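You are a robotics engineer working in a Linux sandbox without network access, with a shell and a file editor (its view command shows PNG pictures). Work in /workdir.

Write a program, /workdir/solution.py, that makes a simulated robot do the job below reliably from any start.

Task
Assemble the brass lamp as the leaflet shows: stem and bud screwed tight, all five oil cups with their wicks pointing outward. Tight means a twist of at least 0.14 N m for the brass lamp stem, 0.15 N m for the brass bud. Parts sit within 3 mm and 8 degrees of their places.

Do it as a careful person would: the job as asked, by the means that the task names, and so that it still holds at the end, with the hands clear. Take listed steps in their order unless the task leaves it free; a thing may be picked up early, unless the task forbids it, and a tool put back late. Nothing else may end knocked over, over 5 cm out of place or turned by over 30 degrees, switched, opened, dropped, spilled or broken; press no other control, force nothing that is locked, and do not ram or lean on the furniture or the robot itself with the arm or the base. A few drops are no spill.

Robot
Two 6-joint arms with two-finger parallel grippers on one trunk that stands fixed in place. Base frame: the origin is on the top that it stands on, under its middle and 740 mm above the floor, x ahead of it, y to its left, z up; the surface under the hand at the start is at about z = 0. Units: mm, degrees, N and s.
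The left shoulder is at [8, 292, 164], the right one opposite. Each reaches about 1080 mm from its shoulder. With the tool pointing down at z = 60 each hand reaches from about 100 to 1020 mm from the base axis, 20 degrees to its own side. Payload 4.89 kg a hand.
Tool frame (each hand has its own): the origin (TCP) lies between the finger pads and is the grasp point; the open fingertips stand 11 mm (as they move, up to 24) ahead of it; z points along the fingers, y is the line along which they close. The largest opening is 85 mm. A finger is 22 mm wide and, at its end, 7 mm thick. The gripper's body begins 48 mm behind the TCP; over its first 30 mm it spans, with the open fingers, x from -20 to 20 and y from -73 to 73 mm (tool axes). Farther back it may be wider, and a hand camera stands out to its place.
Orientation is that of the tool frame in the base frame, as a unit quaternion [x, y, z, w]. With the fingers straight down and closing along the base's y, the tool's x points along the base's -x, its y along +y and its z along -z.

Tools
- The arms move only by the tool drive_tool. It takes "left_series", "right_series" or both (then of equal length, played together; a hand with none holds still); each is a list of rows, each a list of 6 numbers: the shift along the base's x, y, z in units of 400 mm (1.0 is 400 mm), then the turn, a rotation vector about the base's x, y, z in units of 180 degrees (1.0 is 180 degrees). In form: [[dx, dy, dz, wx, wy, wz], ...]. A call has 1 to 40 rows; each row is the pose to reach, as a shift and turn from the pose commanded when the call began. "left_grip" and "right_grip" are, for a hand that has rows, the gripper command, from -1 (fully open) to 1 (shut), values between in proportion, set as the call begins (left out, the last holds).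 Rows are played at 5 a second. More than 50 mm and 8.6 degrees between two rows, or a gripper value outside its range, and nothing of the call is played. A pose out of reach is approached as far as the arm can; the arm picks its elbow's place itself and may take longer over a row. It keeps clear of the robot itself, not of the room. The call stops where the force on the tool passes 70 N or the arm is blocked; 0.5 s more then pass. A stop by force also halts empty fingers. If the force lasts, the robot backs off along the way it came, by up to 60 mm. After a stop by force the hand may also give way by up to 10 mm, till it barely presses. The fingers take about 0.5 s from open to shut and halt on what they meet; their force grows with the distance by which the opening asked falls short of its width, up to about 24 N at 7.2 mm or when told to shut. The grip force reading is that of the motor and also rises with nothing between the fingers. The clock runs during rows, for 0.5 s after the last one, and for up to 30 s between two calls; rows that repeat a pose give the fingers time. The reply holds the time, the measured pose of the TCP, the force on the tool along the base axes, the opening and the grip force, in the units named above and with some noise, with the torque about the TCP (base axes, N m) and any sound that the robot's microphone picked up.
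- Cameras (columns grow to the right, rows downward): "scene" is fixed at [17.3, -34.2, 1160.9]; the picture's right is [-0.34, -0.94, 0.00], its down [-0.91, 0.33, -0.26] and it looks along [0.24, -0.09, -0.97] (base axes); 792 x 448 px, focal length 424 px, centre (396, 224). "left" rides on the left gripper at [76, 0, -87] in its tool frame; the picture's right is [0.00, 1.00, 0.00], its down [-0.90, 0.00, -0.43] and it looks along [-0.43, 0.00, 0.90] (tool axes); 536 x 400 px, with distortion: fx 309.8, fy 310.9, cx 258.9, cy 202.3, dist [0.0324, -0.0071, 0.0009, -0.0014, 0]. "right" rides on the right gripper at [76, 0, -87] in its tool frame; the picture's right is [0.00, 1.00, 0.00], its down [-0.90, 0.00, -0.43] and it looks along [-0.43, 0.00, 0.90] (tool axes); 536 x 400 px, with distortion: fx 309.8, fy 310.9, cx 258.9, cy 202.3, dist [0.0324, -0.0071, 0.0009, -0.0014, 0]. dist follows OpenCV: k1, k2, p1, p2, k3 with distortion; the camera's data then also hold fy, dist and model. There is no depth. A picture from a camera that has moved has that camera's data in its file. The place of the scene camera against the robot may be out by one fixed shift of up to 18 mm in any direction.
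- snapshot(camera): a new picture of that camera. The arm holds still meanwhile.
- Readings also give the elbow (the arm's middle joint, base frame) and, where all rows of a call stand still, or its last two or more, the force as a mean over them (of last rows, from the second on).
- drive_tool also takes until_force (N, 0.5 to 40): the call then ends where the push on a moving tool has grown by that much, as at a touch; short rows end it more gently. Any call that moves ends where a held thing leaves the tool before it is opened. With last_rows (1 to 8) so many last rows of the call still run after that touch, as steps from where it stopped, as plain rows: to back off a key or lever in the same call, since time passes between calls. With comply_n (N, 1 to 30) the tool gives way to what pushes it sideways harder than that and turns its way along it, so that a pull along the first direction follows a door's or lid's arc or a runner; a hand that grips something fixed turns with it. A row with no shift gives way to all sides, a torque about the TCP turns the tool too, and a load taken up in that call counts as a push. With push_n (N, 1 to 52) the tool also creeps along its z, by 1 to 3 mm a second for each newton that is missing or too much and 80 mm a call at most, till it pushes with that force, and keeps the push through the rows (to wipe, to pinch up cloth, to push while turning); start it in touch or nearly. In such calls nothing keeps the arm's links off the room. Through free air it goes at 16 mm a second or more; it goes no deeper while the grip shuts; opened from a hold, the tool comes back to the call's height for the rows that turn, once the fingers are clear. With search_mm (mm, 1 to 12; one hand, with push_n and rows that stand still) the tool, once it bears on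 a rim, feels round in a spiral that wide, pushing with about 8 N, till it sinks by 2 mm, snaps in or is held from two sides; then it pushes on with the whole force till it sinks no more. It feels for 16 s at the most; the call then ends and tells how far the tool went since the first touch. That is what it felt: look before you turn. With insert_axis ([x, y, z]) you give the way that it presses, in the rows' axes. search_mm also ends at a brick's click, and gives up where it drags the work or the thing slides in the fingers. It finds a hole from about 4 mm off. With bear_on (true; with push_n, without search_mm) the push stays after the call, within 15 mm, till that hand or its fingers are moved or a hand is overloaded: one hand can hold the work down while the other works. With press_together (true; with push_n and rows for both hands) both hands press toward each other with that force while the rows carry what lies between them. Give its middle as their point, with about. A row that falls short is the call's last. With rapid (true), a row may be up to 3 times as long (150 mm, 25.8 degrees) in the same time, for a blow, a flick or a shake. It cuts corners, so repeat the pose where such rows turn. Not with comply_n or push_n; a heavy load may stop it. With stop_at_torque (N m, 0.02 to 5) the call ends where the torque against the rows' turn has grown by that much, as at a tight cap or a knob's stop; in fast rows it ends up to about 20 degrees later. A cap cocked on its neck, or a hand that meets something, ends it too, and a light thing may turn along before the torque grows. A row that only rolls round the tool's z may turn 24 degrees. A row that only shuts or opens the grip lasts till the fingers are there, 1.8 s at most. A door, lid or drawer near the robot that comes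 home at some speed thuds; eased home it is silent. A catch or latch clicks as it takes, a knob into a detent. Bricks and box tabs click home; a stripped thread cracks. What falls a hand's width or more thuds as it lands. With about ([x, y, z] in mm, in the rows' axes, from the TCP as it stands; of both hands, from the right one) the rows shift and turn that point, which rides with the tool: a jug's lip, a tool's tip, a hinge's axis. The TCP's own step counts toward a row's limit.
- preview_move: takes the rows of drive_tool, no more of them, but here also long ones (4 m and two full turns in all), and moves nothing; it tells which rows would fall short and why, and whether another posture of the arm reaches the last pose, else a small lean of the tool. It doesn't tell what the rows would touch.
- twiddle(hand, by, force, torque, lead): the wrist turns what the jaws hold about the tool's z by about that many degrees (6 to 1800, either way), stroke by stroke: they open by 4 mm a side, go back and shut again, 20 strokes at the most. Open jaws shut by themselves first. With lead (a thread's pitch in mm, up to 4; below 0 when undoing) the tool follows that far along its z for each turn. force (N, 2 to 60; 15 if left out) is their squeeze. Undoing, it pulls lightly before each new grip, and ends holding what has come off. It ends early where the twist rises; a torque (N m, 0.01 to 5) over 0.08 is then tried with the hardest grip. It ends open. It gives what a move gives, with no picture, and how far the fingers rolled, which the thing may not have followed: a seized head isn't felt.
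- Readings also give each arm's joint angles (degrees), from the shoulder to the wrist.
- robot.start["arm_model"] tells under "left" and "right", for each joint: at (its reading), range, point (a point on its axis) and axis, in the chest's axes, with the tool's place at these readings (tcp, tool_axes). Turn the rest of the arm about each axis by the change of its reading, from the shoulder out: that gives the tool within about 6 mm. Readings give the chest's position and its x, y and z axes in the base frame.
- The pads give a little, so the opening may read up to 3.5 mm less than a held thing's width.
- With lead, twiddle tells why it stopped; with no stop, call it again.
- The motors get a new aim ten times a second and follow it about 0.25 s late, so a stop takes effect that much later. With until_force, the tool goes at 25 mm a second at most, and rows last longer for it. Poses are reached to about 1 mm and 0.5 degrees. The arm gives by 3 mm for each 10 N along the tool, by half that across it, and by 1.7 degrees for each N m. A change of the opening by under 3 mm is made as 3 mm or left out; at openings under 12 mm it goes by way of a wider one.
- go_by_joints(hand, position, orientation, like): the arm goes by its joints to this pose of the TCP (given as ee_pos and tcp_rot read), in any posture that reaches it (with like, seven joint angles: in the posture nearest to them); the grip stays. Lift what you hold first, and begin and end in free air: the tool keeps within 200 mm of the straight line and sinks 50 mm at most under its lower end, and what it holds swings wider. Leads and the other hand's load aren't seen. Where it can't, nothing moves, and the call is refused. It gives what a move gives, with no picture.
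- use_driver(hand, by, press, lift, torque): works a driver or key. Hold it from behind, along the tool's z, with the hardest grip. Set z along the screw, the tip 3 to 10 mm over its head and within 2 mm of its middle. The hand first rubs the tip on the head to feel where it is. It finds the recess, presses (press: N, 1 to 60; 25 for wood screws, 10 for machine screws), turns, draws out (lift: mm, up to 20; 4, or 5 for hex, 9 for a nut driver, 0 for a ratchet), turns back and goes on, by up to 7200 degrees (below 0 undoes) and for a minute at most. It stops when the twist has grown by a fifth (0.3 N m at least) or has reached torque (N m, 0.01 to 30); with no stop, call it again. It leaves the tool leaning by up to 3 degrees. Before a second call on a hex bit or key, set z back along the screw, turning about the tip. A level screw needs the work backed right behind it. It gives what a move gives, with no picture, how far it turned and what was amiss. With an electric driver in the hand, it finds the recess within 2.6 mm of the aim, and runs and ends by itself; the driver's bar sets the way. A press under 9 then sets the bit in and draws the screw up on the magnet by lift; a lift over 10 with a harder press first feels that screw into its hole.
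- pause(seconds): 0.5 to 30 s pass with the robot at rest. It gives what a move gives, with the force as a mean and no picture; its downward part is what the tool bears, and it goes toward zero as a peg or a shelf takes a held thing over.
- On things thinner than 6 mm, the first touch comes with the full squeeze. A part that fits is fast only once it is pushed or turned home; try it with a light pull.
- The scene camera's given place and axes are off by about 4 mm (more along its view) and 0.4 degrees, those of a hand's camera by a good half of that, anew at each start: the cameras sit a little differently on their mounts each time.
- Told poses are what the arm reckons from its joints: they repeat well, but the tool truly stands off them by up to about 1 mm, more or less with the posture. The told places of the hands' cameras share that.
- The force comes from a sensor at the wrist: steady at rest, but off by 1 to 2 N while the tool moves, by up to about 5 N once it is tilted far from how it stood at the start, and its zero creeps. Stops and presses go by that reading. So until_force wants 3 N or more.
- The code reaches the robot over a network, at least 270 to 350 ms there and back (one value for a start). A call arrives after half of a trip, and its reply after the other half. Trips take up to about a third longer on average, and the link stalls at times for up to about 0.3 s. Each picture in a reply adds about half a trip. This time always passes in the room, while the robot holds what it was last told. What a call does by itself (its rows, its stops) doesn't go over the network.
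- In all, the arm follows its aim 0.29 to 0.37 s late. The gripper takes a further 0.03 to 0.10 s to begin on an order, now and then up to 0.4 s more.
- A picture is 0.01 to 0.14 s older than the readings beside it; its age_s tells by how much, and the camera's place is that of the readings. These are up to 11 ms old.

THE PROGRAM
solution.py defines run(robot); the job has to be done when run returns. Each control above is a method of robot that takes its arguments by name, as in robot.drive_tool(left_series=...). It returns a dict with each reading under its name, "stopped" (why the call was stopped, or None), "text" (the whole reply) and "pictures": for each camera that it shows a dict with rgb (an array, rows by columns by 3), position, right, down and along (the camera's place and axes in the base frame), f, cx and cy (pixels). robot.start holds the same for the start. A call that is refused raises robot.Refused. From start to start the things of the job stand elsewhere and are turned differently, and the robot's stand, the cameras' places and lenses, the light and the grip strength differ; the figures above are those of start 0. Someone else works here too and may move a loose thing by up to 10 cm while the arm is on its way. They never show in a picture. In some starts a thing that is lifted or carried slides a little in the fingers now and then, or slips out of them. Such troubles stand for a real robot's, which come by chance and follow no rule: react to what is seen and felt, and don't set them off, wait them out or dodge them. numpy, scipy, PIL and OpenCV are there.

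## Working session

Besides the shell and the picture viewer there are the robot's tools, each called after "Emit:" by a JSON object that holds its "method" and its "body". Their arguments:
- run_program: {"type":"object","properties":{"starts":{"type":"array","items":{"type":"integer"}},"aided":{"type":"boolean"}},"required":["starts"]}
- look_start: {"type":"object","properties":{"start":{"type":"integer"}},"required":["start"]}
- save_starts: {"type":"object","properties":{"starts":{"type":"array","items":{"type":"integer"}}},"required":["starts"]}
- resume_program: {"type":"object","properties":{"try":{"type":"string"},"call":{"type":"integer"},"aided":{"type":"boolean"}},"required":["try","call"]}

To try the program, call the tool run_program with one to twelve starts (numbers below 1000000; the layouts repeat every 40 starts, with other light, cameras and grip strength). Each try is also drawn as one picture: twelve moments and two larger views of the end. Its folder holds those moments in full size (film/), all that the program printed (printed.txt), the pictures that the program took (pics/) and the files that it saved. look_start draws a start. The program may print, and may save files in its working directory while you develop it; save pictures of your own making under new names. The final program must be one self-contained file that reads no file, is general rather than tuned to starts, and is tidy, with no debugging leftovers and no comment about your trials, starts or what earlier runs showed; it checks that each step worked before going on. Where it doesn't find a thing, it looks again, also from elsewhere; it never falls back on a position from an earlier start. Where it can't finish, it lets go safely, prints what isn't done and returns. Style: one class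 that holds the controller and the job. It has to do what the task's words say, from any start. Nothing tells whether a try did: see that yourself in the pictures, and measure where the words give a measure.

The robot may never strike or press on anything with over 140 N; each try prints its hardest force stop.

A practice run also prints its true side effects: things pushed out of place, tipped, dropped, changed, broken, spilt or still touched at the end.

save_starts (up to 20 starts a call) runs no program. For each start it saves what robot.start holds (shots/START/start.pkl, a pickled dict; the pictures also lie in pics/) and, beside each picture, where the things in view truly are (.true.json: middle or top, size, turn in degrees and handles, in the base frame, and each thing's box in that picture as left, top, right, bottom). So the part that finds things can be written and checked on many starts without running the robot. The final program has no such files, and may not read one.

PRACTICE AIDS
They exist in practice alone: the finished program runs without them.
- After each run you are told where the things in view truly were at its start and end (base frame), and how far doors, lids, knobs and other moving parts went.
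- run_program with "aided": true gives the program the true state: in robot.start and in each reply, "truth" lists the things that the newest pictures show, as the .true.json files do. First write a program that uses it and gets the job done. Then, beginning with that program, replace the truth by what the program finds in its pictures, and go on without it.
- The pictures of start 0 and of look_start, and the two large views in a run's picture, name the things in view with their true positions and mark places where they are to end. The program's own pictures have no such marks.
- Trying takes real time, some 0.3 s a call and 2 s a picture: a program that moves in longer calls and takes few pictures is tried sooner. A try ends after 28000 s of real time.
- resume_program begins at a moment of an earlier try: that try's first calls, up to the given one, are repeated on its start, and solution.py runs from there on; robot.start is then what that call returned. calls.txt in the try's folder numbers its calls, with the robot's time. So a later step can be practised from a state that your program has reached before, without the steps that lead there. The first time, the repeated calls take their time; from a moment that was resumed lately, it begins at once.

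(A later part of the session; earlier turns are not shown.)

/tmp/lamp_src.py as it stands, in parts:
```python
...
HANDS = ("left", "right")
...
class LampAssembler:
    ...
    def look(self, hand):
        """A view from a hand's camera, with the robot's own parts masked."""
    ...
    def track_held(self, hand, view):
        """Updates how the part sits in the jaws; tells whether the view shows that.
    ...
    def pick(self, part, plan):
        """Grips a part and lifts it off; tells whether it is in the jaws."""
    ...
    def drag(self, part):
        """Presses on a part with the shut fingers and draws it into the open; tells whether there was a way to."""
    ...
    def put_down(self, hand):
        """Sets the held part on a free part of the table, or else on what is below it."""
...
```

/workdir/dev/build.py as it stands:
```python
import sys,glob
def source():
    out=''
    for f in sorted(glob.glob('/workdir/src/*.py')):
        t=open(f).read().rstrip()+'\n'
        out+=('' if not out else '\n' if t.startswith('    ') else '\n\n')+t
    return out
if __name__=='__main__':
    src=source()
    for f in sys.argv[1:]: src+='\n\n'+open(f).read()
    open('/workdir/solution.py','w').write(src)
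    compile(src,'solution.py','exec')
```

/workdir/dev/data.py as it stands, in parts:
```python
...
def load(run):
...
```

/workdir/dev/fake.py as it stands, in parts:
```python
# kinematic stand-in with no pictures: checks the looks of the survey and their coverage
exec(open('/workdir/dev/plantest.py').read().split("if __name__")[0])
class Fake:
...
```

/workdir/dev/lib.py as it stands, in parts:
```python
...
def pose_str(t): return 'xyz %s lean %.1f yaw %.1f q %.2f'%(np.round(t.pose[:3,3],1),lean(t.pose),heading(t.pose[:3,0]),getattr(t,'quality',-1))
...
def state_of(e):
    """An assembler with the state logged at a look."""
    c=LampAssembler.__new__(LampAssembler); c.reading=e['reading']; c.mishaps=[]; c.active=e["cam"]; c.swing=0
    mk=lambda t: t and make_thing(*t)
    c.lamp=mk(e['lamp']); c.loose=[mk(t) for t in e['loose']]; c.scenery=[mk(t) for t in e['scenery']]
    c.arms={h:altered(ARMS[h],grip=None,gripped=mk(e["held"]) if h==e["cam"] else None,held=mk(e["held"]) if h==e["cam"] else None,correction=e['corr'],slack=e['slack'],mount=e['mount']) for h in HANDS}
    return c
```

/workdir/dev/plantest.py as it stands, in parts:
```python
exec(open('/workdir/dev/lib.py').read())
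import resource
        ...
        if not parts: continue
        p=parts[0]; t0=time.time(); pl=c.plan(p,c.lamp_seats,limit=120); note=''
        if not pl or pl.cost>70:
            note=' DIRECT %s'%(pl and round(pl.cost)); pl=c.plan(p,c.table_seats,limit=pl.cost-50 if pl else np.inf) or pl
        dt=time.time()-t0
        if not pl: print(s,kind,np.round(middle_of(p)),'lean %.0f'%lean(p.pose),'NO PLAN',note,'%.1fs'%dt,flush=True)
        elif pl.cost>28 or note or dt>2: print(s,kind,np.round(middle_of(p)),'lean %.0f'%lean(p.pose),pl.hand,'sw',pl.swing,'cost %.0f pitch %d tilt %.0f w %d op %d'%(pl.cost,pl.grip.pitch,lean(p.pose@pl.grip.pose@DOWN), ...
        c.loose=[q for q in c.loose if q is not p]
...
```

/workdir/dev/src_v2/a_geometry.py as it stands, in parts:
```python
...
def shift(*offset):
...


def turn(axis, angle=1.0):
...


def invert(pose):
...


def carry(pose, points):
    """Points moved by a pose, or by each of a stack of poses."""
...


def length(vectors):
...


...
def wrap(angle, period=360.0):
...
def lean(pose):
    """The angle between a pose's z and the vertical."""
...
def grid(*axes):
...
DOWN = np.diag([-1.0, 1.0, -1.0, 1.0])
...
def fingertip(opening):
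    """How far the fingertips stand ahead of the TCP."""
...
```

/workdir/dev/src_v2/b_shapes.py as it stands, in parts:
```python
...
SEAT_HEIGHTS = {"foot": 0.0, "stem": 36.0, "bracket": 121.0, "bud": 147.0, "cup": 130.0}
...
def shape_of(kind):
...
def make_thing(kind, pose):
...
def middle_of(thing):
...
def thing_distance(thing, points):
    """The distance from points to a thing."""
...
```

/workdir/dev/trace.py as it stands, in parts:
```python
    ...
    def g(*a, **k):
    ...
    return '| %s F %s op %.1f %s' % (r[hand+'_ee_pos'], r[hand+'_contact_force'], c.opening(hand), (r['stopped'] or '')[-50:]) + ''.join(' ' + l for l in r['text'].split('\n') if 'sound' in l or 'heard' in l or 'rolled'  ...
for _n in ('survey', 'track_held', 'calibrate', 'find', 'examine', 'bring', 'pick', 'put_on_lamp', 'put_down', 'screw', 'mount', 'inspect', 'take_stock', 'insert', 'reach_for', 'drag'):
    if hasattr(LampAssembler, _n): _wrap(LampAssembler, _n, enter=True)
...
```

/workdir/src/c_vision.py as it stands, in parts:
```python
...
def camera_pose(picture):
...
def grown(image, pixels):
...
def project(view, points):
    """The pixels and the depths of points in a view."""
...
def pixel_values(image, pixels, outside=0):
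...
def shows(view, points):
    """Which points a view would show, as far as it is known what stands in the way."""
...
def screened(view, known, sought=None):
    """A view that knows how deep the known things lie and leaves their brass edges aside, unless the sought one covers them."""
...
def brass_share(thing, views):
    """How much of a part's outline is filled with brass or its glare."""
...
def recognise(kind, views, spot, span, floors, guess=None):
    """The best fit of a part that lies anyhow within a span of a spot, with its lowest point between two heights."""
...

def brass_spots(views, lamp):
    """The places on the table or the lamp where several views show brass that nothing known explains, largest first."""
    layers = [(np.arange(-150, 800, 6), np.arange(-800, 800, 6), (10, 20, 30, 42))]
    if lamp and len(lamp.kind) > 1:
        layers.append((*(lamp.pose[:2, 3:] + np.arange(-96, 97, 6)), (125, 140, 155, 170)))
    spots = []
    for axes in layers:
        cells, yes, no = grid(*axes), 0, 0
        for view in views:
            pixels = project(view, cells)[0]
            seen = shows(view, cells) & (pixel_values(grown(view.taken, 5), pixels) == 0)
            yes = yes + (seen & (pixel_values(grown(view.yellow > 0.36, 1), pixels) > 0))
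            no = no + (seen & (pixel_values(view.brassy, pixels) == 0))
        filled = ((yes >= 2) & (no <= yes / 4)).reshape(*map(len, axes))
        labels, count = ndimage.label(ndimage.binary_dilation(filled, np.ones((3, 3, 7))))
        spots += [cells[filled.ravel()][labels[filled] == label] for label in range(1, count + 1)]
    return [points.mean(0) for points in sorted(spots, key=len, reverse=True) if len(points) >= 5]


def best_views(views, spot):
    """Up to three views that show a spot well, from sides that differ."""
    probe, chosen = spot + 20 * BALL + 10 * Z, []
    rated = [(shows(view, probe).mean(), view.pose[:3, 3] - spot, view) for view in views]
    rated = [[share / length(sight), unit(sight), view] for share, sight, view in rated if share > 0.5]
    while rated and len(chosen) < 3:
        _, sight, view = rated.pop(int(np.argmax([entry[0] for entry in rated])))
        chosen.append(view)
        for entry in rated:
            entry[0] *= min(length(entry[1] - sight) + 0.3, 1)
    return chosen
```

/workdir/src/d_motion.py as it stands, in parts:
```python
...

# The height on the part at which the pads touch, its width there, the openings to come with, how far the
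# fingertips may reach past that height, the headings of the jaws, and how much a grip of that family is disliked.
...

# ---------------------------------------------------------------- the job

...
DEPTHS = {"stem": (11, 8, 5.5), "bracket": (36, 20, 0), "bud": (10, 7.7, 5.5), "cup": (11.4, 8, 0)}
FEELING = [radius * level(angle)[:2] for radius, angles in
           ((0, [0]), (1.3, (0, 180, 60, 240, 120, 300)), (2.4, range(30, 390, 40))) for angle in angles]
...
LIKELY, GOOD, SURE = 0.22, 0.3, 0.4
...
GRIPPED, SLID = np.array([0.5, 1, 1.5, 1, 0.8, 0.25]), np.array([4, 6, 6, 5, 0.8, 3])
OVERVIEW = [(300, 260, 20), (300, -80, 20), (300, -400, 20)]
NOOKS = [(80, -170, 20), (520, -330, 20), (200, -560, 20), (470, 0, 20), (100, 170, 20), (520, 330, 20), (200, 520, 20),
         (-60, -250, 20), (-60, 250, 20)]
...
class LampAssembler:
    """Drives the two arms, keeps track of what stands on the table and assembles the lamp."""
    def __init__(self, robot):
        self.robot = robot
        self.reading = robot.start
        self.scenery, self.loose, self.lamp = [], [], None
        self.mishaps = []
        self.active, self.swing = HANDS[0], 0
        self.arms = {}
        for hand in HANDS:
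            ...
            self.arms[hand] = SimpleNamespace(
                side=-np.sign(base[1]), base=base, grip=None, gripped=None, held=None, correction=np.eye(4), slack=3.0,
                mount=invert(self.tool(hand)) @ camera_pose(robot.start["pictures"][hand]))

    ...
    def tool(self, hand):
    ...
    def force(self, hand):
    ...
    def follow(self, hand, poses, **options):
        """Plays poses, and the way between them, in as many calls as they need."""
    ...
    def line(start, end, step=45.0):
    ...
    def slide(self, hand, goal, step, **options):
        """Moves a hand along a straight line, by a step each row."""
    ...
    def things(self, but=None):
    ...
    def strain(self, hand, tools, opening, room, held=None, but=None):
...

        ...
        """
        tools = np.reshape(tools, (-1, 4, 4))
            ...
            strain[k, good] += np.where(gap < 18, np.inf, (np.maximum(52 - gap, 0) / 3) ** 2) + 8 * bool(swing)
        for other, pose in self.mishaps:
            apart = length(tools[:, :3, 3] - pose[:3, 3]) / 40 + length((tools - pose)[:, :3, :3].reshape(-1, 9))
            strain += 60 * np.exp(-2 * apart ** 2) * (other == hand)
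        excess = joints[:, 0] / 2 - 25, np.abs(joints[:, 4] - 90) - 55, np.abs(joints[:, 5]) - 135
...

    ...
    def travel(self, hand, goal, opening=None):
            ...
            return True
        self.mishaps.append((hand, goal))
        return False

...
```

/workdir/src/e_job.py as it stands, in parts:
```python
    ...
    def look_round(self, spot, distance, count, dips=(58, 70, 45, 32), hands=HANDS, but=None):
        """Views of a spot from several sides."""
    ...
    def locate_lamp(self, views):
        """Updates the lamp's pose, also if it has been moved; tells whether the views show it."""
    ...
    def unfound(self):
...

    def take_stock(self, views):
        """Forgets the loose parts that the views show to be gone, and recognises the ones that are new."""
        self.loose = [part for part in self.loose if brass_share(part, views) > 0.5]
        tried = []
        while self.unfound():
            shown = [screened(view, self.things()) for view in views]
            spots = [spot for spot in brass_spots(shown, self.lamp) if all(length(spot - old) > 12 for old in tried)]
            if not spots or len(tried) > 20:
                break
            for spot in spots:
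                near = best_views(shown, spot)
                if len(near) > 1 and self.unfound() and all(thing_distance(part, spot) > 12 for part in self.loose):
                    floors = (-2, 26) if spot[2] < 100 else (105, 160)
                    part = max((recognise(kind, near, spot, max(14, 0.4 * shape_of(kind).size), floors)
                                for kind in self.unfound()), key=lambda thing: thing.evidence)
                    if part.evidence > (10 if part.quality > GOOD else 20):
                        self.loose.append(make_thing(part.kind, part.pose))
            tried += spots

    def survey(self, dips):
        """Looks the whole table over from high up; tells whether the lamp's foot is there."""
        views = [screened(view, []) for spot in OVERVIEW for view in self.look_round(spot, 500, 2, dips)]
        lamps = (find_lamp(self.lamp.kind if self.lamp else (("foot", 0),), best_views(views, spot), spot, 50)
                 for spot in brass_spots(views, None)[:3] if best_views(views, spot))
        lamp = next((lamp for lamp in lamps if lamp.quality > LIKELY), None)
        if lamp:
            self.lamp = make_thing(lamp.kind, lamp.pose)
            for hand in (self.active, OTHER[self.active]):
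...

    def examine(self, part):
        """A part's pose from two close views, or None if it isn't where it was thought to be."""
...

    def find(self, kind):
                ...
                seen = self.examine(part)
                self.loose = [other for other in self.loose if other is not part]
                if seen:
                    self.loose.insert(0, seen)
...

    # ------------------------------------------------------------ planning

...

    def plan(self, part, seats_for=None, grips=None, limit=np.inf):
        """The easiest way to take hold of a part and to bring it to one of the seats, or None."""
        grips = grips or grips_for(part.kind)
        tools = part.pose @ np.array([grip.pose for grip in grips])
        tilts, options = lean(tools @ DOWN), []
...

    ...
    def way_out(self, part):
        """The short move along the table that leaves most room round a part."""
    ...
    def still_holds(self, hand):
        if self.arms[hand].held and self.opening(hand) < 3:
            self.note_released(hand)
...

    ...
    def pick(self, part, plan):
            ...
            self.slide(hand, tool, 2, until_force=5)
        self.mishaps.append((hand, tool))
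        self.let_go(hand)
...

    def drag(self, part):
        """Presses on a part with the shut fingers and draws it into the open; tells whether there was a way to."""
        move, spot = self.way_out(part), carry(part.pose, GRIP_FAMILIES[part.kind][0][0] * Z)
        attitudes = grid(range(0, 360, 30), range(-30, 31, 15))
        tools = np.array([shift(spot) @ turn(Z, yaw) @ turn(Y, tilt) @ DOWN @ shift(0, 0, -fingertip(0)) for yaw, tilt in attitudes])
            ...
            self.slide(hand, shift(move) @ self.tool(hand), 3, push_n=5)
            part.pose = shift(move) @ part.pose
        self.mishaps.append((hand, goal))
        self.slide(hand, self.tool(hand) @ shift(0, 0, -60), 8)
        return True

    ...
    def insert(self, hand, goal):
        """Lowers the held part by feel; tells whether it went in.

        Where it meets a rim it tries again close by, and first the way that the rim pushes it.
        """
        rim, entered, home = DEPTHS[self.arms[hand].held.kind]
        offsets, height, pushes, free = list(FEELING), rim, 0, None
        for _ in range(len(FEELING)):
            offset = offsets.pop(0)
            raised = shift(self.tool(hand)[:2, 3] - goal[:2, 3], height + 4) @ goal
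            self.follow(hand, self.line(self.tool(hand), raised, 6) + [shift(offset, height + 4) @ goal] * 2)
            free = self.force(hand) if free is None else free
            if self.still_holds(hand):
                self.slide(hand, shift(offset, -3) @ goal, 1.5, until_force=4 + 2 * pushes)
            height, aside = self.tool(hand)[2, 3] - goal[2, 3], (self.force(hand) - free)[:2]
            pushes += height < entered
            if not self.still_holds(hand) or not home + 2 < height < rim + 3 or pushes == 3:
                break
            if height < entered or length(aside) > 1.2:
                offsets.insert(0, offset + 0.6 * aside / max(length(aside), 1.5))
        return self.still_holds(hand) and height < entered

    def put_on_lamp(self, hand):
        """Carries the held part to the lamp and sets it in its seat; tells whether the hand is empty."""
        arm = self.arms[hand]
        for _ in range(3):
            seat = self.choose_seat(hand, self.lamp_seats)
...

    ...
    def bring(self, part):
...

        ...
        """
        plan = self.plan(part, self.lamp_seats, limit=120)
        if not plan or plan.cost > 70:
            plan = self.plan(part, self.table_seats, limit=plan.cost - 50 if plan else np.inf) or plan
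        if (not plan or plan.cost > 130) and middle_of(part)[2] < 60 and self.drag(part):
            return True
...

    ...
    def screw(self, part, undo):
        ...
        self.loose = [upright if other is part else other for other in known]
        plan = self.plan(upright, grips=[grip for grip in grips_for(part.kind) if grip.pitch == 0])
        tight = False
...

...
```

```bash
cd /workdir && cat > /tmp/ed.py <<'EOF'
def sub(p, a, b, n=1):
    s=open(p).read(); assert s.count(a)==n, (p,a,s.count(a)); open(p,'w').write(s.replace(a,b))
def between(p, a, b, new):
    s=open(p).read(); i=s.index(a); j=s.index(b,i); open(p,'w').write(s[:i]+new+s[j:])
G,S,V,M,J=['/workdir/src/'+f for f in ('a_geometry.py','b_shapes.py','c_vision.py','d_motion.py','e_job.py')]
EOF
python3 - <<'EOF'
exec(open('/tmp/ed.py').read())
between(M,'# The height on the part at which','# ---------------------------------------------------------------- the job','''# For each family of grips: the height on the part at which the pads touch, the width there, the openings to come
# with, how far the fingertips may reach past that height, the headings of the jaws with how far their middle lies
# off the part's axis, and how much the family is disliked. A cup is taken across its bowl, along its spout, by its
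# pin or by its wall.
ALL_ROUND = [(angle, 0) for angle in range(0, 360, 15)]
WALL = 5
GRIP_FAMILIES = {
    "stem": [(66, 30, (48,), (18, 11, 6), ALL_ROUND, 0)],
    "bracket": [(20, 30, (48,), (6, 2), ALL_ROUND, 0)],
    "bud": [(20, 26, (44, 37), (11, 7, 3), ALL_ROUND, 0)],
    "cup": [(26, 42, (58, 51), (15, 10, 5), [(angle, 0) for angle, _ in ALL_ROUND if abs(wrap(angle, 180)) <= 45], 0),
            (26, 51, (66, 60), (15, 10, 5), [(90, -4.5), (270, 4.5)], 12),
            (5, 8, (24,), (4,), ALL_ROUND[::2], 40),
            (26, WALL, (16,), (4,), [(angle - side * 90, side * 18) for angle in range(60, 301, 20) for side in (-1, 1)], 25)],
}


@functools.cache
def grips_for(kind):
    """The ways to hold a part, each with the tool's pose in the part's frame."""
    grips, top = [], shape_of(kind).skin[:, 2].max()
    for height, width, openings, bites, headings, dislike in GRIP_FAMILIES[kind]:
        pitches = range(-45, 46, 15) if width == WALL else range(-180, 180, 15)
        for opening, bite, (angle, aside), pitch in itertools.product(openings, bites, headings, pitches):
            pose = turn(Z, angle) @ shift(0, aside, height) @ turn(Y, pitch) @ DOWN
            beside_spout = abs(wrap(angle, 180)) ** 2 / 300 if kind == "cup" and width == 42 else 0
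            grips.append(SimpleNamespace(
                pose=pose @ shift(0, 0, bite - fingertip(width)), width=width, opening=opening, pitch=pitch,
                advance=fingertip(width) - fingertip(opening), way=max(bite + top - height + 22, 60),
                cost=dislike + beside_spout + (pitch / 15) ** 2 + bites[0] - bite + openings[0] - opening))
    return grips


''')
# mishaps per arm
sub(M,'        self.mishaps = []\n','')
sub(M,'''                side=-np.sign(base[1]), base=base, grip=None, gripped=None, held=None, correction=np.eye(4), slack=3.0,
                mount=invert(self.tool(hand)) @ camera_pose(robot.start["pictures"][hand]))''','''                side=-np.sign(base[1]), base=base, grip=None, gripped=None, held=None, mishaps=[],
                mount=invert(self.tool(hand)) @ camera_pose(robot.start["pictures"][hand]), correction=np.eye(4), slack=3.0)''')
sub(M,'for other, pose in self.mishaps:','for pose in self.arms[hand].mishaps:')
sub(M,'60 * np.exp(-2 * apart ** 2) * (other == hand)','60 * np.exp(-2 * apart ** 2)')
sub(M,'self.mishaps.append((hand, goal))','self.arms[hand].mishaps.append(goal)')
sub(J,'self.mishaps.append((hand, goal))','self.arms[hand].mishaps.append(goal)',2)
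sub(J,'self.mishaps.append((hand, tool))','arm.mishaps.append(tool)')
sub(J,'self.opening(hand) < 3:','self.opening(hand) < 1.5:')
# brass spots by region
between(V,'def brass_spots','def best_views','''def brass_spots(views, axes):
    """The places in a grid where several views show brass that nothing known explains, largest first."""
    cells, yes, no = grid(*axes), 0, 0
    for view in views:
        pixels = project(view, cells)[0]
        seen = shows(view, cells) & (pixel_values(grown(view.taken, 5), pixels) == 0)
        yes = yes + (seen & (pixel_values(grown(view.yellow > 0.36, 1), pixels) > 0))
        no = no + (seen & (pixel_values(view.brassy, pixels) == 0))
    filled = ((yes >= 2) & (no <= yes / 4)).reshape(*map(len, axes))
    labels, count = ndimage.label(ndimage.binary_dilation(filled, np.ones((3, 3, 7))))
    spots = [cells[filled.ravel()][labels[filled] == label] for label in range(1, count + 1)]
    return [points.mean(0) for points in sorted(spots, key=len, reverse=True) if len(points) >= 5]


''')
sub(M,'OVERVIEW = [','TABLE = (np.arange(-150, 800, 6), np.arange(-800, 800, 6), (10, 20, 30, 42))\nOVERVIEW = [')
between(J,'    def take_stock','    def survey','''    def take_stock(self, views):
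        """Forgets the loose parts that the views show to be gone, and looks for new ones on the table and on the lamp."""
        self.loose = [part for part in self.loose if brass_share(part, views) > 0.5]
        self.discover(views, TABLE, (-2, 26))
        if self.unfound():
            seat = SEAT_HEIGHTS[self.unfound()[0]]
            above = (*(self.lamp.pose[:2, 3:] + np.arange(-96, 97, 6)), seat + np.array([-5, 10, 25, 40]))
            self.discover(views, above, (seat - 25, seat + 30))

    def discover(self, views, axes, floors):
        """Recognises the missing parts that show within a grid."""
        tried = []
        while self.unfound() and len(tried) < 20:
            shown = [screened(view, self.things()) for view in views]
            spots = [spot for spot in brass_spots(shown, axes) if all(length(spot - old) > 12 for old in tried)]
            if not spots:
                break
            for spot in spots:
                near = best_views(shown, spot)
                if len(near) > 1 and self.unfound() and all(thing_distance(part, spot) > 12 for part in self.loose):
                    part = max((recognise(kind, near, spot, max(14, 0.4 * shape_of(kind).size), floors)
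                                for kind in self.unfound()), key=lambda thing: thing.evidence)
                    if part.evidence > (10 if part.quality > GOOD else 20):
                        self.loose.append(make_thing(part.kind, part.pose))
            tried += spots

''')
sub(J,'brass_spots(views, None)','brass_spots(views, TABLE)')
between(J,'    def examine','    # ------------------------------------------------------------ planning','''    def look_about(self, spot):
        """Looks for parts round a spot on the table."""
        views = self.look_round(spot, 330, 3, (50, 35, 65))
        if views and length(spot - self.lamp.pose[:3, 3]) < 200:
            self.locate_lamp(views)
        if views:
            self.take_stock(views)

    def forget(self, part):
        self.loose = [other for other in self.loose if other is not part]

    def examine(self, part):
        """A part's pose from two close views, or None; a weak fit counts only where it bears out what was thought."""
        middle, floor = middle_of(part), carry(part.pose, part.shape.points)[:, 2].min()
        views = self.look_round(middle, 150 + 0.8 * part.shape.size, 2, but=part)
        if len(views) < 2:
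            return None
        if length((middle - self.lamp.pose[:3, 3])[:2]) < 100:
            self.locate_lamp([screened(view, [part]) for view in views])
        views = [screened(view, self.things(part), part) for view in views]
        seen = recognise(part.kind, views, middle, 14, (max(floor - 12, -2), floor + 10), part)
        expected = length(middle_of(seen) - middle) < 10 and length(seen.pose[:3, 2] - part.pose[:3, 2]) < 0.2
        if seen.quality > (LIKELY if expected else GOOD):
            return make_thing(seen.kind, seen.pose)
        for view in views:
            view.arm.mishaps.append(view.tool)
        return None

    def find(self, kind):
        """A loose part of a kind, freshly examined; where it is missing, the search widens step by step."""
        places = [None] + NOOKS + [None]
        for _ in range(len(places) + 8):
            part = next((part for part in self.loose if part.kind == kind), None)
            if part:
                seen = self.examine(part)
                self.forget(part)
                if seen:
                    self.loose.insert(0, seen)
                    return seen
                self.look_about(middle_of(part) * (1, 1, 0.25) + 20 * Z)
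            elif not places:
                break
            elif spot := places.pop(0):
                self.look_about(spot)
            else:
                self.survey((60, 72) if places else (50, 80))
        return None

''')
sub(J,'''    def plan(self, part, seats_for=None, grips=None, limit=np.inf):
        """The easiest way to take hold of a part and to bring it to one of the seats, or None."""
        grips = grips or grips_for(part.kind)
''','''    def plan(self, part, grips, seats_for=None, limit=np.inf):
        """The easiest way to take hold of a part and to bring it to one of the seats, or None."""
''')
sub(J,'''            self.loose = [other for other in self.loose if other is not part]
            arm.held''','''            self.forget(part)
            arm.held''')
sub(J,'''        move, spot = self.way_out(part), carry(part.pose, GRIP_FAMILIES[part.kind][0][0] * Z)
''','''        move, points = self.way_out(part), carry(part.pose, part.shape.points)
        spot = points[points[:, 2] > points[:, 2].max() - 3].mean(0)
''')
sub(J,'''            part.pose = shift(move) @ part.pose
        self.arms[hand].mishaps.append(goal)
        self.slide(hand, self.tool(hand) @ shift(0, 0, -60), 8)
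''','''        self.arms[hand].mishaps.append(goal)
        self.slide(hand, self.tool(hand) @ shift(0, 0, -60), 8)
        self.forget(part)
        self.look_about(middle_of(part) + move)
''')
sub(J,'''        plan = self.plan(part, self.lamp_seats, limit=120)
        if not plan or plan.cost > 70:
            plan = self.plan(part, self.table_seats, limit=plan.cost - 50 if plan else np.inf) or plan
''','''        grips = grips_for(part.kind)
        plan = self.plan(part, [grip for grip in grips if grip.width != WALL], self.lamp_seats, 120)
        if not plan or plan.cost > 70:
            plan = self.plan(part, grips, self.table_seats, plan.cost - 30 if plan else np.inf) or plan
''')
sub(J,'self.plan(upright, grips=[grip','self.plan(upright, [grip')
between(J,'        rim, entered, home = DEPTHS[self.arms[hand].held.kind]','    def put_on_lamp','''        rim, entered, home = DEPTHS[self.arms[hand].held.kind]
        offsets, heights, free = list(FEELING), [], None
        for _ in range(len(FEELING) + 4):
            offset, above = offsets.pop(0), (heights or [rim])[-1] + 4
            raised = shift(self.tool(hand)[:2, 3] - goal[:2, 3], above) @ goal
            self.follow(hand, self.line(self.tool(hand), raised, 6) + [shift(offset, above) @ goal] * 2)
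            free, pushes = self.force(hand) if free is None else free, sum(height < entered for height in heights)
            if self.still_holds(hand):
                self.slide(hand, shift(offset, -3) @ goal, 1.5, until_force=4 + 2 * pushes)
            *here, height = self.tool(hand)[:3, 3] - goal[:3, 3]
            aside = (self.force(hand) - free)[:2]
            if height < entered or length(aside) > 1.2:
                offsets.insert(0, offset + 0.6 * aside / max(length(aside), 1.5))
            elif height < min(heights, default=rim - 1) - 0.7:
                offsets = [here + step for step in FEELING]
            heights.append(height)
            if not (self.still_holds(hand) and offsets and home + 2 < height < rim + 3 and pushes + (height < entered) < 3):
                break
        return self.still_holds(hand) and height < entered

''')
sub(J,'Where it meets a rim it tries again close by, and first the way that the rim pushes it.','Where it meets a rim it tries again close by: first the way that the rim pushes it, then round the lowest touch.')
sub('/workdir/dev/lib.py','c.mishaps=[]; ','')
sub('/workdir/dev/lib.py','grip=None,','mishaps=[],grip=None,')
sub('/workdir/dev/trace.py',"'take_stock', 'insert'","'take_stock', 'look_about', 'insert'")
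sub('/workdir/dev/plantest.py',"pl=c.plan(p,c.lamp_seats,limit=120)","G=grips_for(kind); pl=c.plan(p,[g for g in G if g.width!=WALL],c.lamp_seats,120)")
sub('/workdir/dev/plantest.py',"c.plan(p,c.table_seats,limit=pl.cost-50 if pl else np.inf)","c.plan(p,G,c.table_seats,pl.cost-30 if pl else np.inf)")
sub('/workdir/dev/plantest.py',"pl.cost>28 or note or dt>2","pl.cost>60 or note")
EOF
cat > /tmp/t15.py <<'EOF'
exec(open('/workdir/dev/lib.py').read())
for run,t in (('020_start8',869),('020_start8',1133),('020_start15',595),('020_start22',828),('020_start28',807),('020_start9',602)):
    L=load(run)['log']; i=[k for k,e in enumerate(L) if e['reading']['time']>t+1][0]
    c=state_of(L[i]); p=c.loose[0]; c.arms[L[i]['cam']].held=None
    for G in (grips_for('cup'),[g for g in grips_for('cup') if g.width==WALL]):
        t0=time.time(); pl=c.plan(p,G,c.table_seats)
        print(run,pose_str(p),pl and (pl.hand,int(pl.swing),round(pl.cost),pl.grip.width,pl.grip.pitch,np.round(pl.grip.pose[:3,3]),'tilt %.0f'%lean(p.pose@pl.grip.pose@DOWN)),'%.1fs'%(time.time()-t0))
EOF
python3 /tmp/t15.py; python3 dev/plantest.py "range(0,40)" 2>&1 | tail -60
```

```text
020_start8 xyz [ 155.1 -319.4    2.4] lean 47.4 yaw 94.4 q -1.00 ('right', 0, 39, 5, -15, array([  5., -18.,  45.]), 'tilt 33') 1.0s
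020_start8 xyz [ 155.1 -319.4    2.4] lean 47.4 yaw 94.4 q -1.00 ('right', 0, 39, 5, -15, array([  5., -18.,  45.]), 'tilt 33') 0.3s
020_start8 xyz [ 153.2 -323.7    0. ] lean 48.3 yaw 94.2 q -1.00 ('right', 0, 44, 5, 15, array([-18.,  -5.,  45.]), 'tilt 47') 0.8s
020_start8 xyz [ 153.2 -323.7    0. ] lean 48.3 yaw 94.2 q -1.00 ('right', 0, 44, 5, 15, array([-18.,  -5.,  45.]), 'tilt 47') 0.4s
020_start15 xyz [ 320.6 -151.2    1.7] lean 46.9 yaw 177.8 q -1.00 ('left', 0, 27, 42, 45, array([-10.,   6.,  38.]), 'tilt 10') 0.4s
020_start15 xyz [ 320.6 -151.2    1.7] lean 46.9 yaw 177.8 q -1.00 ('right', 0, 55, 5, -15, array([-15.,  11.,  45.]), 'tilt 49') 0.4s
020_start22 xyz [ 189.7 -476.6    1.5] lean 47.5 yaw 166.6 q -1.00 ('right', 0, 93, 42, 90, array([-17.,   0.,  26.]), 'tilt 43') 1.0s
020_start22 xyz [ 189.7 -476.6    1.5] lean 47.5 yaw 166.6 q -1.00 None 0.2s
020_start28 xyz [ 171.9 -515.     1.9] lean 43.5 yaw 179.0 q -1.00 ('right', 0, 71, 42, 75, array([-16.,   4.,  30.]), 'tilt 36') 0.5s
020_start28 xyz [ 171.9 -515.     1.9] lean 43.5 yaw 179.0 q -1.00 None 0.1s
020_start9 xyz [ 263.5 -176.5    1.5] lean 47.4 yaw 134.6 q -1.00 ('right', 0, 22, 42, -45, array([-12.,   3.,  38.]), 'tilt 13') 0.2s
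020_start9 xyz [ 263.5 -176.5    1.5] lean 47.4 yaw 134.6 q -1.00 None 0.3s
15 cup [ 301. -176.   13.] lean 47 right sw 0 cost 44 pitch -15 tilt 43 w 5 op 16 table_seats  DIRECT None 1.3s
24 cup [ 365. -223.   14.] lean 47 right sw 0 cost 48 pitch -30 tilt 22 w 5 op 16 table_seats  DIRECT None 2.8s
7 cup [ 331. -172.   13.] lean 47 left sw 0 cost 32 pitch 30 tilt 18 w 5 op 16 table_seats  DIRECT None 0.6s
25 cup [ 166. -256.   14.] lean 47 left sw 1 cost 72 pitch 30 tilt 20 w 42 op 58 lamp_seats  DIRECT 72 0.5s
37 cup [ 86. -25.  17.] lean 0 left sw 0 cost 73 pitch -30 tilt 30 w 42 op 58 lamp_seats  DIRECT 73 10.8s
8 cup [ 163. -331.   14.] lean 47 right sw 0 cost 50 pitch -15 tilt 47 w 5 op 16 table_seats  DIRECT None 1.0s
24 cup [ 170. -351.   17.] lean 0 left sw 0 cost 68 pitch -15 tilt 15 w 51 op 66 lamp_seats  2.7s
36 cup [ 376. -288.   14.] lean 47 right sw 0 cost 33 pitch 30 tilt 28 w 5 op 16 table_seats  DIRECT None 2.1s
18 cup [ 493. -292.   13.] lean 47 right sw 0 cost 32 pitch -30 tilt 21 w 5 op 16 table_seats  DIRECT None 1.9s
22 cup [ 180. -473.   13.] lean 47 NO PLAN  DIRECT None 1.1s
23 cup [ 457. -307.   14.] lean 47 right sw 0 cost 36 pitch -15 tilt 33 w 5 op 16 table_seats  DIRECT None 1.5s
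28 cup [ 160. -517.   14.] lean 47 right sw 1 cost 101 pitch 90 tilt 44 w 42 op 51 lamp_seats  DIRECT 101 1.3s
38 cup [ 161. -288.   14.] lean 47 right sw 0 cost 39 pitch 15 tilt 46 w 5 op 16 table_seats  DIRECT 88 0.6s
39 cup [ 491. -365.   14.] lean 47 right sw 0 cost 35 pitch -15 tilt 32 w 5 op 16 table_seats  DIRECT None 1.8s
2 cup [ 296. -454.   13.] lean 47 right sw 0 cost 55 pitch 30 tilt 26 w 5 op 16 table_seats  DIRECT None 0.4s
17 cup [ 161. -355.   14.] lean 47 left sw 0 cost 40 pitch 15 tilt 32 w 5 op 16 table_seats  DIRECT 81 1.4s
20 cup [ 175. -363.   13.] lean 47 left sw 0 cost 200 pitch -60 tilt 14 w 51 op 60 table_seats  DIRECT None 0.8s
28 cup [ 305. -560.   13.] lean 47 right sw 0 cost 32 pitch 45 tilt 17 w 42 op 58 table_seats  DIRECT None 0.5s
33 cup [ 494. -292.   13.] lean 47 right sw 0 cost 62 pitch -15 tilt 32 w 51 op 66 lamp_seats  0.5s
35 cup [ 495. -386.   13.] lean 47 right sw 0 cost 34 pitch -15 tilt 37 w 5 op 16 table_seats  DIRECT None 0.7s
465.124 MB
```

```bash
cd /workdir && cat > dev/w1.py <<'EOF'
def _assemble(self):
    for hand in HANDS:
        self.slide(hand, shift(0, 0, max(400 - self.tool(hand)[2, 3], 0)) @ self.tool(hand), 45)
    self.survey((72, 60))
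    for part in [p for p in self.loose if p.kind == 'cup' and lean(p.pose) > 20][:3]:
        self.forget(part); self.loose.insert(0, part)
        part = self.find('cup')
        plan = self.plan(part, [g for g in grips_for('cup') if g.width == WALL], self.table_seats)
        if plan and self.pick(part, plan):
            self.track_held(plan.hand, self.look(plan.hand))
            self.put_down(plan.hand)
            self.find('cup')
        elif not plan and self.drag(part):
            pass
LampAssembler.assemble = _assemble
EOF
python3 dev/build.py dev/trace.py dev/w1.py; free -m | head -2
```

```text
               total        used        free      shared  buff/cache   available
Mem:            3984         346        3232          13         631        3637
```

Emit:
{"method": "run_program", "body": {"starts": [8,15,20,38,2,7,17], "aided": true}}

```text
start 8: the program ran to its end; ended at 211 s after 62 calls; force stops 0; side effects: none; picture: runs/021_start8/film.png
truly, at the start (base frame, mm): brass lamp foot middle [309.0, -15.0, 24.0], turned -77.0 degrees; five-armed brass bracket middle [344.0, 266.0, 33.0], turned -79.0 degrees; brass oil cup middle [330.0, -467.0, 9.0], turned -88.0 degrees; brass oil cup middle [164.0, -332.0, 9.0], turned -167.0 degrees; brass oil cup middle [321.0, -311.0, 24.0], turned -92.0 degrees; brass oil cup middle [128.0, -103.0, 15.0], turned 109.0 degrees; brass oil cup middle [599.0, -314.0, 15.0], turned -13.0 degrees; brass lamp stem middle [236.0, 173.0, 80.0], turned -79.0 degrees; brass bud middle [214.0, 280.0, 42.0], turned -79.0 degrees; brass lamp leaflet middle [609.0, -33.0, 133.0], turned -88.0 degrees; oil cup board middle [324.0, -331.0, 10.0], turned -92.0 degrees
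truly, at the end (base frame, mm): brass lamp foot middle [309.0, -15.0, 24.0], turned -77.0 degrees; five-armed brass bracket middle [344.0, 266.0, 33.0], turned -79.0 degrees; brass oil cup middle [331.0, -466.0, 9.0], turned -82.0 degrees; brass oil cup middle [162.0, -343.0, 9.0], turned -174.0 degrees; brass oil cup middle [321.0, -311.0, 24.0], turned -92.0 degrees; brass oil cup middle [128.0, -103.0, 15.0], turned 109.0 degrees; brass oil cup middle [599.0, -314.0, 15.0], turned -13.0 degrees; brass lamp stem middle [236.0, 173.0, 80.0], turned -79.0 degrees; brass bud middle [214.0, 280.0, 42.0], turned -79.0 degrees
Not done; still to go on the lamp: stem, bracket, bud, cup, cup, cup, cup, cup
cpu 52 s, 302 MB, 20 looks

start 15: the program ran to its end; ended at 175 s after 55 calls; force stops 0; side effects: none; picture: runs/021_start15/film.png
truly, at the start (base frame, mm): brass lamp foot middle [288.0, -30.0, 24.0], turned -92.0 degrees; five-armed brass bracket middle [343.0, 252.0, 33.0], turned -104.0 degrees; brass oil cup middle [149.0, -143.0, 15.0], turned -37.0 degrees; brass oil cup middle [302.0, -177.0, 9.0], turned -104.0 degrees; brass oil cup middle [326.0, -295.0, 24.0], turned -90.0 degrees; brass oil cup middle [400.0, -451.0, 9.0], turned -29.0 degrees; brass oil cup middle [411.0, -345.0, 24.0], turned -90.0 degrees; brass lamp stem middle [206.0, 214.0, 80.0], turned -104.0 degrees; brass bud middle [232.0, 321.0, 42.0], turned -104.0 degrees; brass lamp leaflet middle [615.0, 9.0, 133.0], turned -89.0 degrees; oil cup board middle [330.0, -315.0, 10.0], turned -90.0 degrees
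truly, at the end (base frame, mm): brass lamp foot middle [288.0, -30.0, 24.0], turned -92.0 degrees; five-armed brass bracket middle [343.0, 252.0, 33.0], turned -104.0 degrees; brass oil cup middle [149.0, -143.0, 15.0], turned -37.0 degrees; brass oil cup middle [305.0, -178.0, 9.0], turned -110.0 degrees; brass oil cup middle [326.0, -295.0, 24.0], turned -90.0 degrees; brass oil cup middle [401.0, -450.0, 9.0], turned -28.0 degrees; brass oil cup middle [411.0, -345.0, 24.0], turned -90.0 degrees; brass lamp stem middle [206.0, 214.0, 80.0], turned -104.0 degrees; brass bud middle [232.0, 321.0, 42.0], turned -104.0 degrees
Not done; still to go on the lamp: stem, bracket, bud, cup, cup, cup, cup, cup
cpu 46 s, 297 MB, 20 looks

start 20: the program ran to its end; ended at 214 s after 66 calls; force stops 0; side effects: none; picture: runs/021_start20/film.png
truly, at the start (base frame, mm): brass lamp foot middle [274.0, 79.0, 24.0], turned -91.0 degrees; five-armed brass bracket middle [352.0, 389.0, 33.0], turned -92.0 degrees; brass oil cup middle [177.0, -363.0, 9.0], turned -8.0 degrees; brass oil cup middle [165.0, -202.0, 15.0], turned 105.0 degrees; brass oil cup middle [321.0, -230.0, 24.0], turned -86.0 degrees; brass oil cup middle [403.0, -175.0, 24.0], turned -86.0 degrees; brass oil cup middle [371.0, -95.0, 15.0], turned -18.0 degrees; brass lamp stem middle [226.0, 323.0, 80.0], turned -92.0 degrees; brass bud middle [230.0, 433.0, 42.0], turned -92.0 degrees; brass lamp leaflet middle [611.0, 42.0, 133.0], turned -91.0 degrees; oil cup board middle [327.0, -250.0, 10.0], turned -86.0 degrees
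truly, at the end (base frame, mm): brass lamp foot middle [274.0, 79.0, 24.0], turned -91.0 degrees; five-armed brass bracket middle [352.0, 389.0, 33.0], turned -92.0 degrees; brass oil cup middle [175.0, -362.0, 10.0], turned -3.0 degrees; brass oil cup middle [165.0, -202.0, 15.0], turned 105.0 degrees; brass oil cup middle [321.0, -230.0, 24.0], turned -86.0 degrees; brass oil cup middle [403.0, -175.0, 24.0], turned -86.0 degrees; brass oil cup middle [366.0, -108.0, 15.0], turned -33.0 degrees; brass lamp stem middle [226.0, 323.0, 80.0], turned -92.0 degrees; brass bud middle [230.0, 433.0, 42.0], turned -92.0 degrees
Not done; still to go on the lamp: stem, bracket, bud, cup, cup, cup, cup, cup
cpu 48 s, 306 MB, 22 looks

start 38: the program ran to its end; ended at 156 s after 45 calls; force stops 0; side effects: none; picture: runs/021_start38/film.png
truly, at the start (base frame, mm): brass lamp foot middle [287.0, 22.0, 24.0], turned -83.0 degrees; five-armed brass bracket middle [354.0, 330.0, 33.0], turned -86.0 degrees; brass oil cup middle [105.0, -41.0, 15.0], turned -45.0 degrees; brass oil cup middle [162.0, -290.0, 14.0], turned 52.0 degrees; brass oil cup middle [361.0, -116.0, 15.0], turned -20.0 degrees; brass oil cup middle [440.0, -79.0, 15.0], turned 158.0 degrees; brass lamp stem middle [235.0, 252.0, 80.0], turned -86.0 degrees; brass bud middle [228.0, 362.0, 42.0], turned -86.0 degrees; brass lamp leaflet middle [607.0, 4.0, 133.0], turned -88.0 degrees; oil cup board middle [328.0, -259.0, 10.0], turned -93.0 degrees; stem board middle [315.0, 327.0, 16.0], turned -86.0 degrees
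truly, at the end (base frame, mm): brass lamp foot middle [287.0, 22.0, 24.0], turned -83.0 degrees; five-armed brass bracket middle [354.0, 330.0, 33.0], turned -86.0 degrees; brass oil cup middle [105.0, -41.0, 15.0], turned -45.0 degrees; brass oil cup middle [162.0, -290.0, 14.0], turned 52.0 degrees; brass oil cup middle [324.0, -238.0, 24.0], turned -93.0 degrees; brass oil cup middle [361.0, -116.0, 15.0], turned -20.0 degrees; brass oil cup middle [440.0, -79.0, 15.0], turned 158.0 degrees; brass lamp stem middle [235.0, 252.0, 80.0], turned -86.0 degrees; brass bud middle [228.0, 362.0, 42.0], turned -86.0 degrees
Not done; still to go on the lamp: stem, bracket, bud, cup, cup, cup, cup, cup
cpu 43 s, 295 MB, 16 looks

start 2: the program ran to its end; ended at 164 s after 47 calls; force stops 0; side effects: none; picture: runs/021_start2/film.png
truly, at the start (base frame, mm): brass lamp foot middle [249.0, -18.0, 24.0], turned -66.0 degrees; five-armed brass bracket middle [312.0, 264.0, 33.0], turned -98.0 degrees; brass oil cup middle [2.0, -164.0, 15.0], turned 30.0 degrees; brass oil cup middle [297.0, -453.0, 9.0], turned -39.0 degrees; brass oil cup middle [276.0, -295.0, 24.0], turned -90.0 degrees; brass oil cup middle [394.0, -125.0, 15.0], turned -158.0 degrees; brass oil cup middle [248.0, -177.0, 15.0], turned 36.0 degrees; brass lamp stem middle [179.0, 211.0, 80.0], turned -98.0 degrees; brass bud middle [194.0, 320.0, 42.0], turned -98.0 degrees; brass lamp leaflet middle [554.0, -41.0, 133.0], turned -92.0 degrees; oil cup board middle [280.0, -315.0, 10.0], turned -90.0 degrees
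truly, at the end (base frame, mm): brass lamp foot middle [249.0, -18.0, 24.0], turned -66.0 degrees; five-armed brass bracket middle [312.0, 264.0, 33.0], turned -98.0 degrees; brass oil cup middle [2.0, -164.0, 15.0], turned 30.0 degrees; brass oil cup middle [299.0, -444.0, 9.0], turned -25.0 degrees; brass oil cup middle [275.0, -289.0, 24.0], turned -90.0 degrees; brass oil cup middle [394.0, -125.0, 15.0], turned -158.0 degrees; brass oil cup middle [248.0, -175.0, 15.0], turned 35.0 degrees; brass lamp stem middle [179.0, 211.0, 80.0], turned -98.0 degrees; brass bud middle [194.0, 320.0, 42.0], turned -98.0 degrees
Not done; still to go on the lamp: stem, bracket, bud, cup, cup, cup, cup, cup
cpu 47 s, 296 MB, 17 looks

start 7: the program ran to its end; ended at 144 s after 45 calls; force stops 0; side effects: none; picture: runs/021_start7/film.png
truly, at the start (base frame, mm): brass lamp foot middle [271.0, -12.0, 24.0], turned -74.0 degrees; five-armed brass bracket middle [333.0, 249.0, 33.0], turned -82.0 degrees; brass oil cup middle [417.0, 52.0, 15.0], turned 125.0 degrees; brass oil cup middle [330.0, -173.0, 14.0], turned 52.0 degrees; brass oil cup middle [325.0, -295.0, 24.0], turned -90.0 degrees; brass oil cup middle [610.0, -256.0, 15.0], turned -90.0 degrees; brass lamp stem middle [220.0, 162.0, 80.0], turned -82.0 degrees; brass bud middle [204.0, 271.0, 42.0], turned -82.0 degrees; brass lamp leaflet middle [599.0, 10.0, 133.0], turned -87.0 degrees; stem board middle [294.0, 243.0, 16.0], turned -82.0 degrees; oil cup board middle [330.0, -315.0, 10.0], turned -90.0 degrees
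truly, at the end (base frame, mm): brass lamp foot middle [271.0, -12.0, 24.0], turned -74.0 degrees; five-armed brass bracket middle [333.0, 249.0, 33.0], turned -82.0 degrees; brass oil cup middle [417.0, 52.0, 15.0], turned 125.0 degrees; brass oil cup middle [330.0, -174.0, 14.0], turned 52.0 degrees; brass oil cup middle [325.0, -295.0, 24.0], turned -90.0 degrees; brass oil cup middle [64.0, -298.0, 15.0], turned -172.0 degrees; brass oil cup middle [610.0, -256.0, 15.0], turned -90.0 degrees; brass lamp stem middle [220.0, 162.0, 80.0], turned -82.0 degrees; brass bud middle [204.0, 271.0, 42.0], turned -82.0 degrees
Not done; still to go on the lamp: stem, bracket, bud, cup, cup, cup, cup, cup
cpu 44 s, 315 MB, 17 looks

start 17: the program ran to its end; ended at 239 s after 69 calls; force stops 0; side effects: none; picture: runs/021_start17/film.png
truly, at the start (base frame, mm): brass lamp foot middle [280.0, -19.0, 24.0], turned -95.0 degrees; five-armed brass bracket middle [343.0, 286.0, 33.0], turned -99.0 degrees; brass oil cup middle [162.0, -258.0, 9.0], turned -83.0 degrees; brass oil cup middle [159.0, -355.0, 9.0], turned -114.0 degrees; brass oil cup middle [326.0, -283.0, 24.0], turned -90.0 degrees; brass oil cup middle [321.0, -150.0, 9.0], turned -148.0 degrees; brass oil cup middle [518.0, -275.0, 15.0], turned -5.0 degrees; brass lamp stem middle [209.0, 235.0, 80.0], turned -99.0 degrees; brass lamp leaflet middle [606.0, 6.0, 133.0], turned -90.0 degrees; oil cup board middle [331.0, -303.0, 10.0], turned -90.0 degrees
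truly, at the end (base frame, mm): brass lamp foot middle [339.0, 62.0, 24.0], turned -95.0 degrees; five-armed brass bracket middle [343.0, 286.0, 33.0], turned -99.0 degrees; brass oil cup middle [169.0, -275.0, 9.0], turned -102.0 degrees; brass oil cup middle [159.0, -355.0, 9.0], turned -114.0 degrees; brass oil cup middle [326.0, -283.0, 24.0], turned -90.0 degrees; brass oil cup middle [322.0, -155.0, 10.0], turned -147.0 degrees; brass oil cup middle [518.0, -275.0, 15.0], turned -5.0 degrees; brass lamp stem middle [209.0, 235.0, 80.0], turned -99.0 degrees; brass bud middle [226.0, 344.0, 42.0], turned -99.0 degrees
Not done; still to go on the lamp: stem, bracket, bud, cup, cup, cup, cup, cup
cpu 50 s, 303 MB, 23 looks
```

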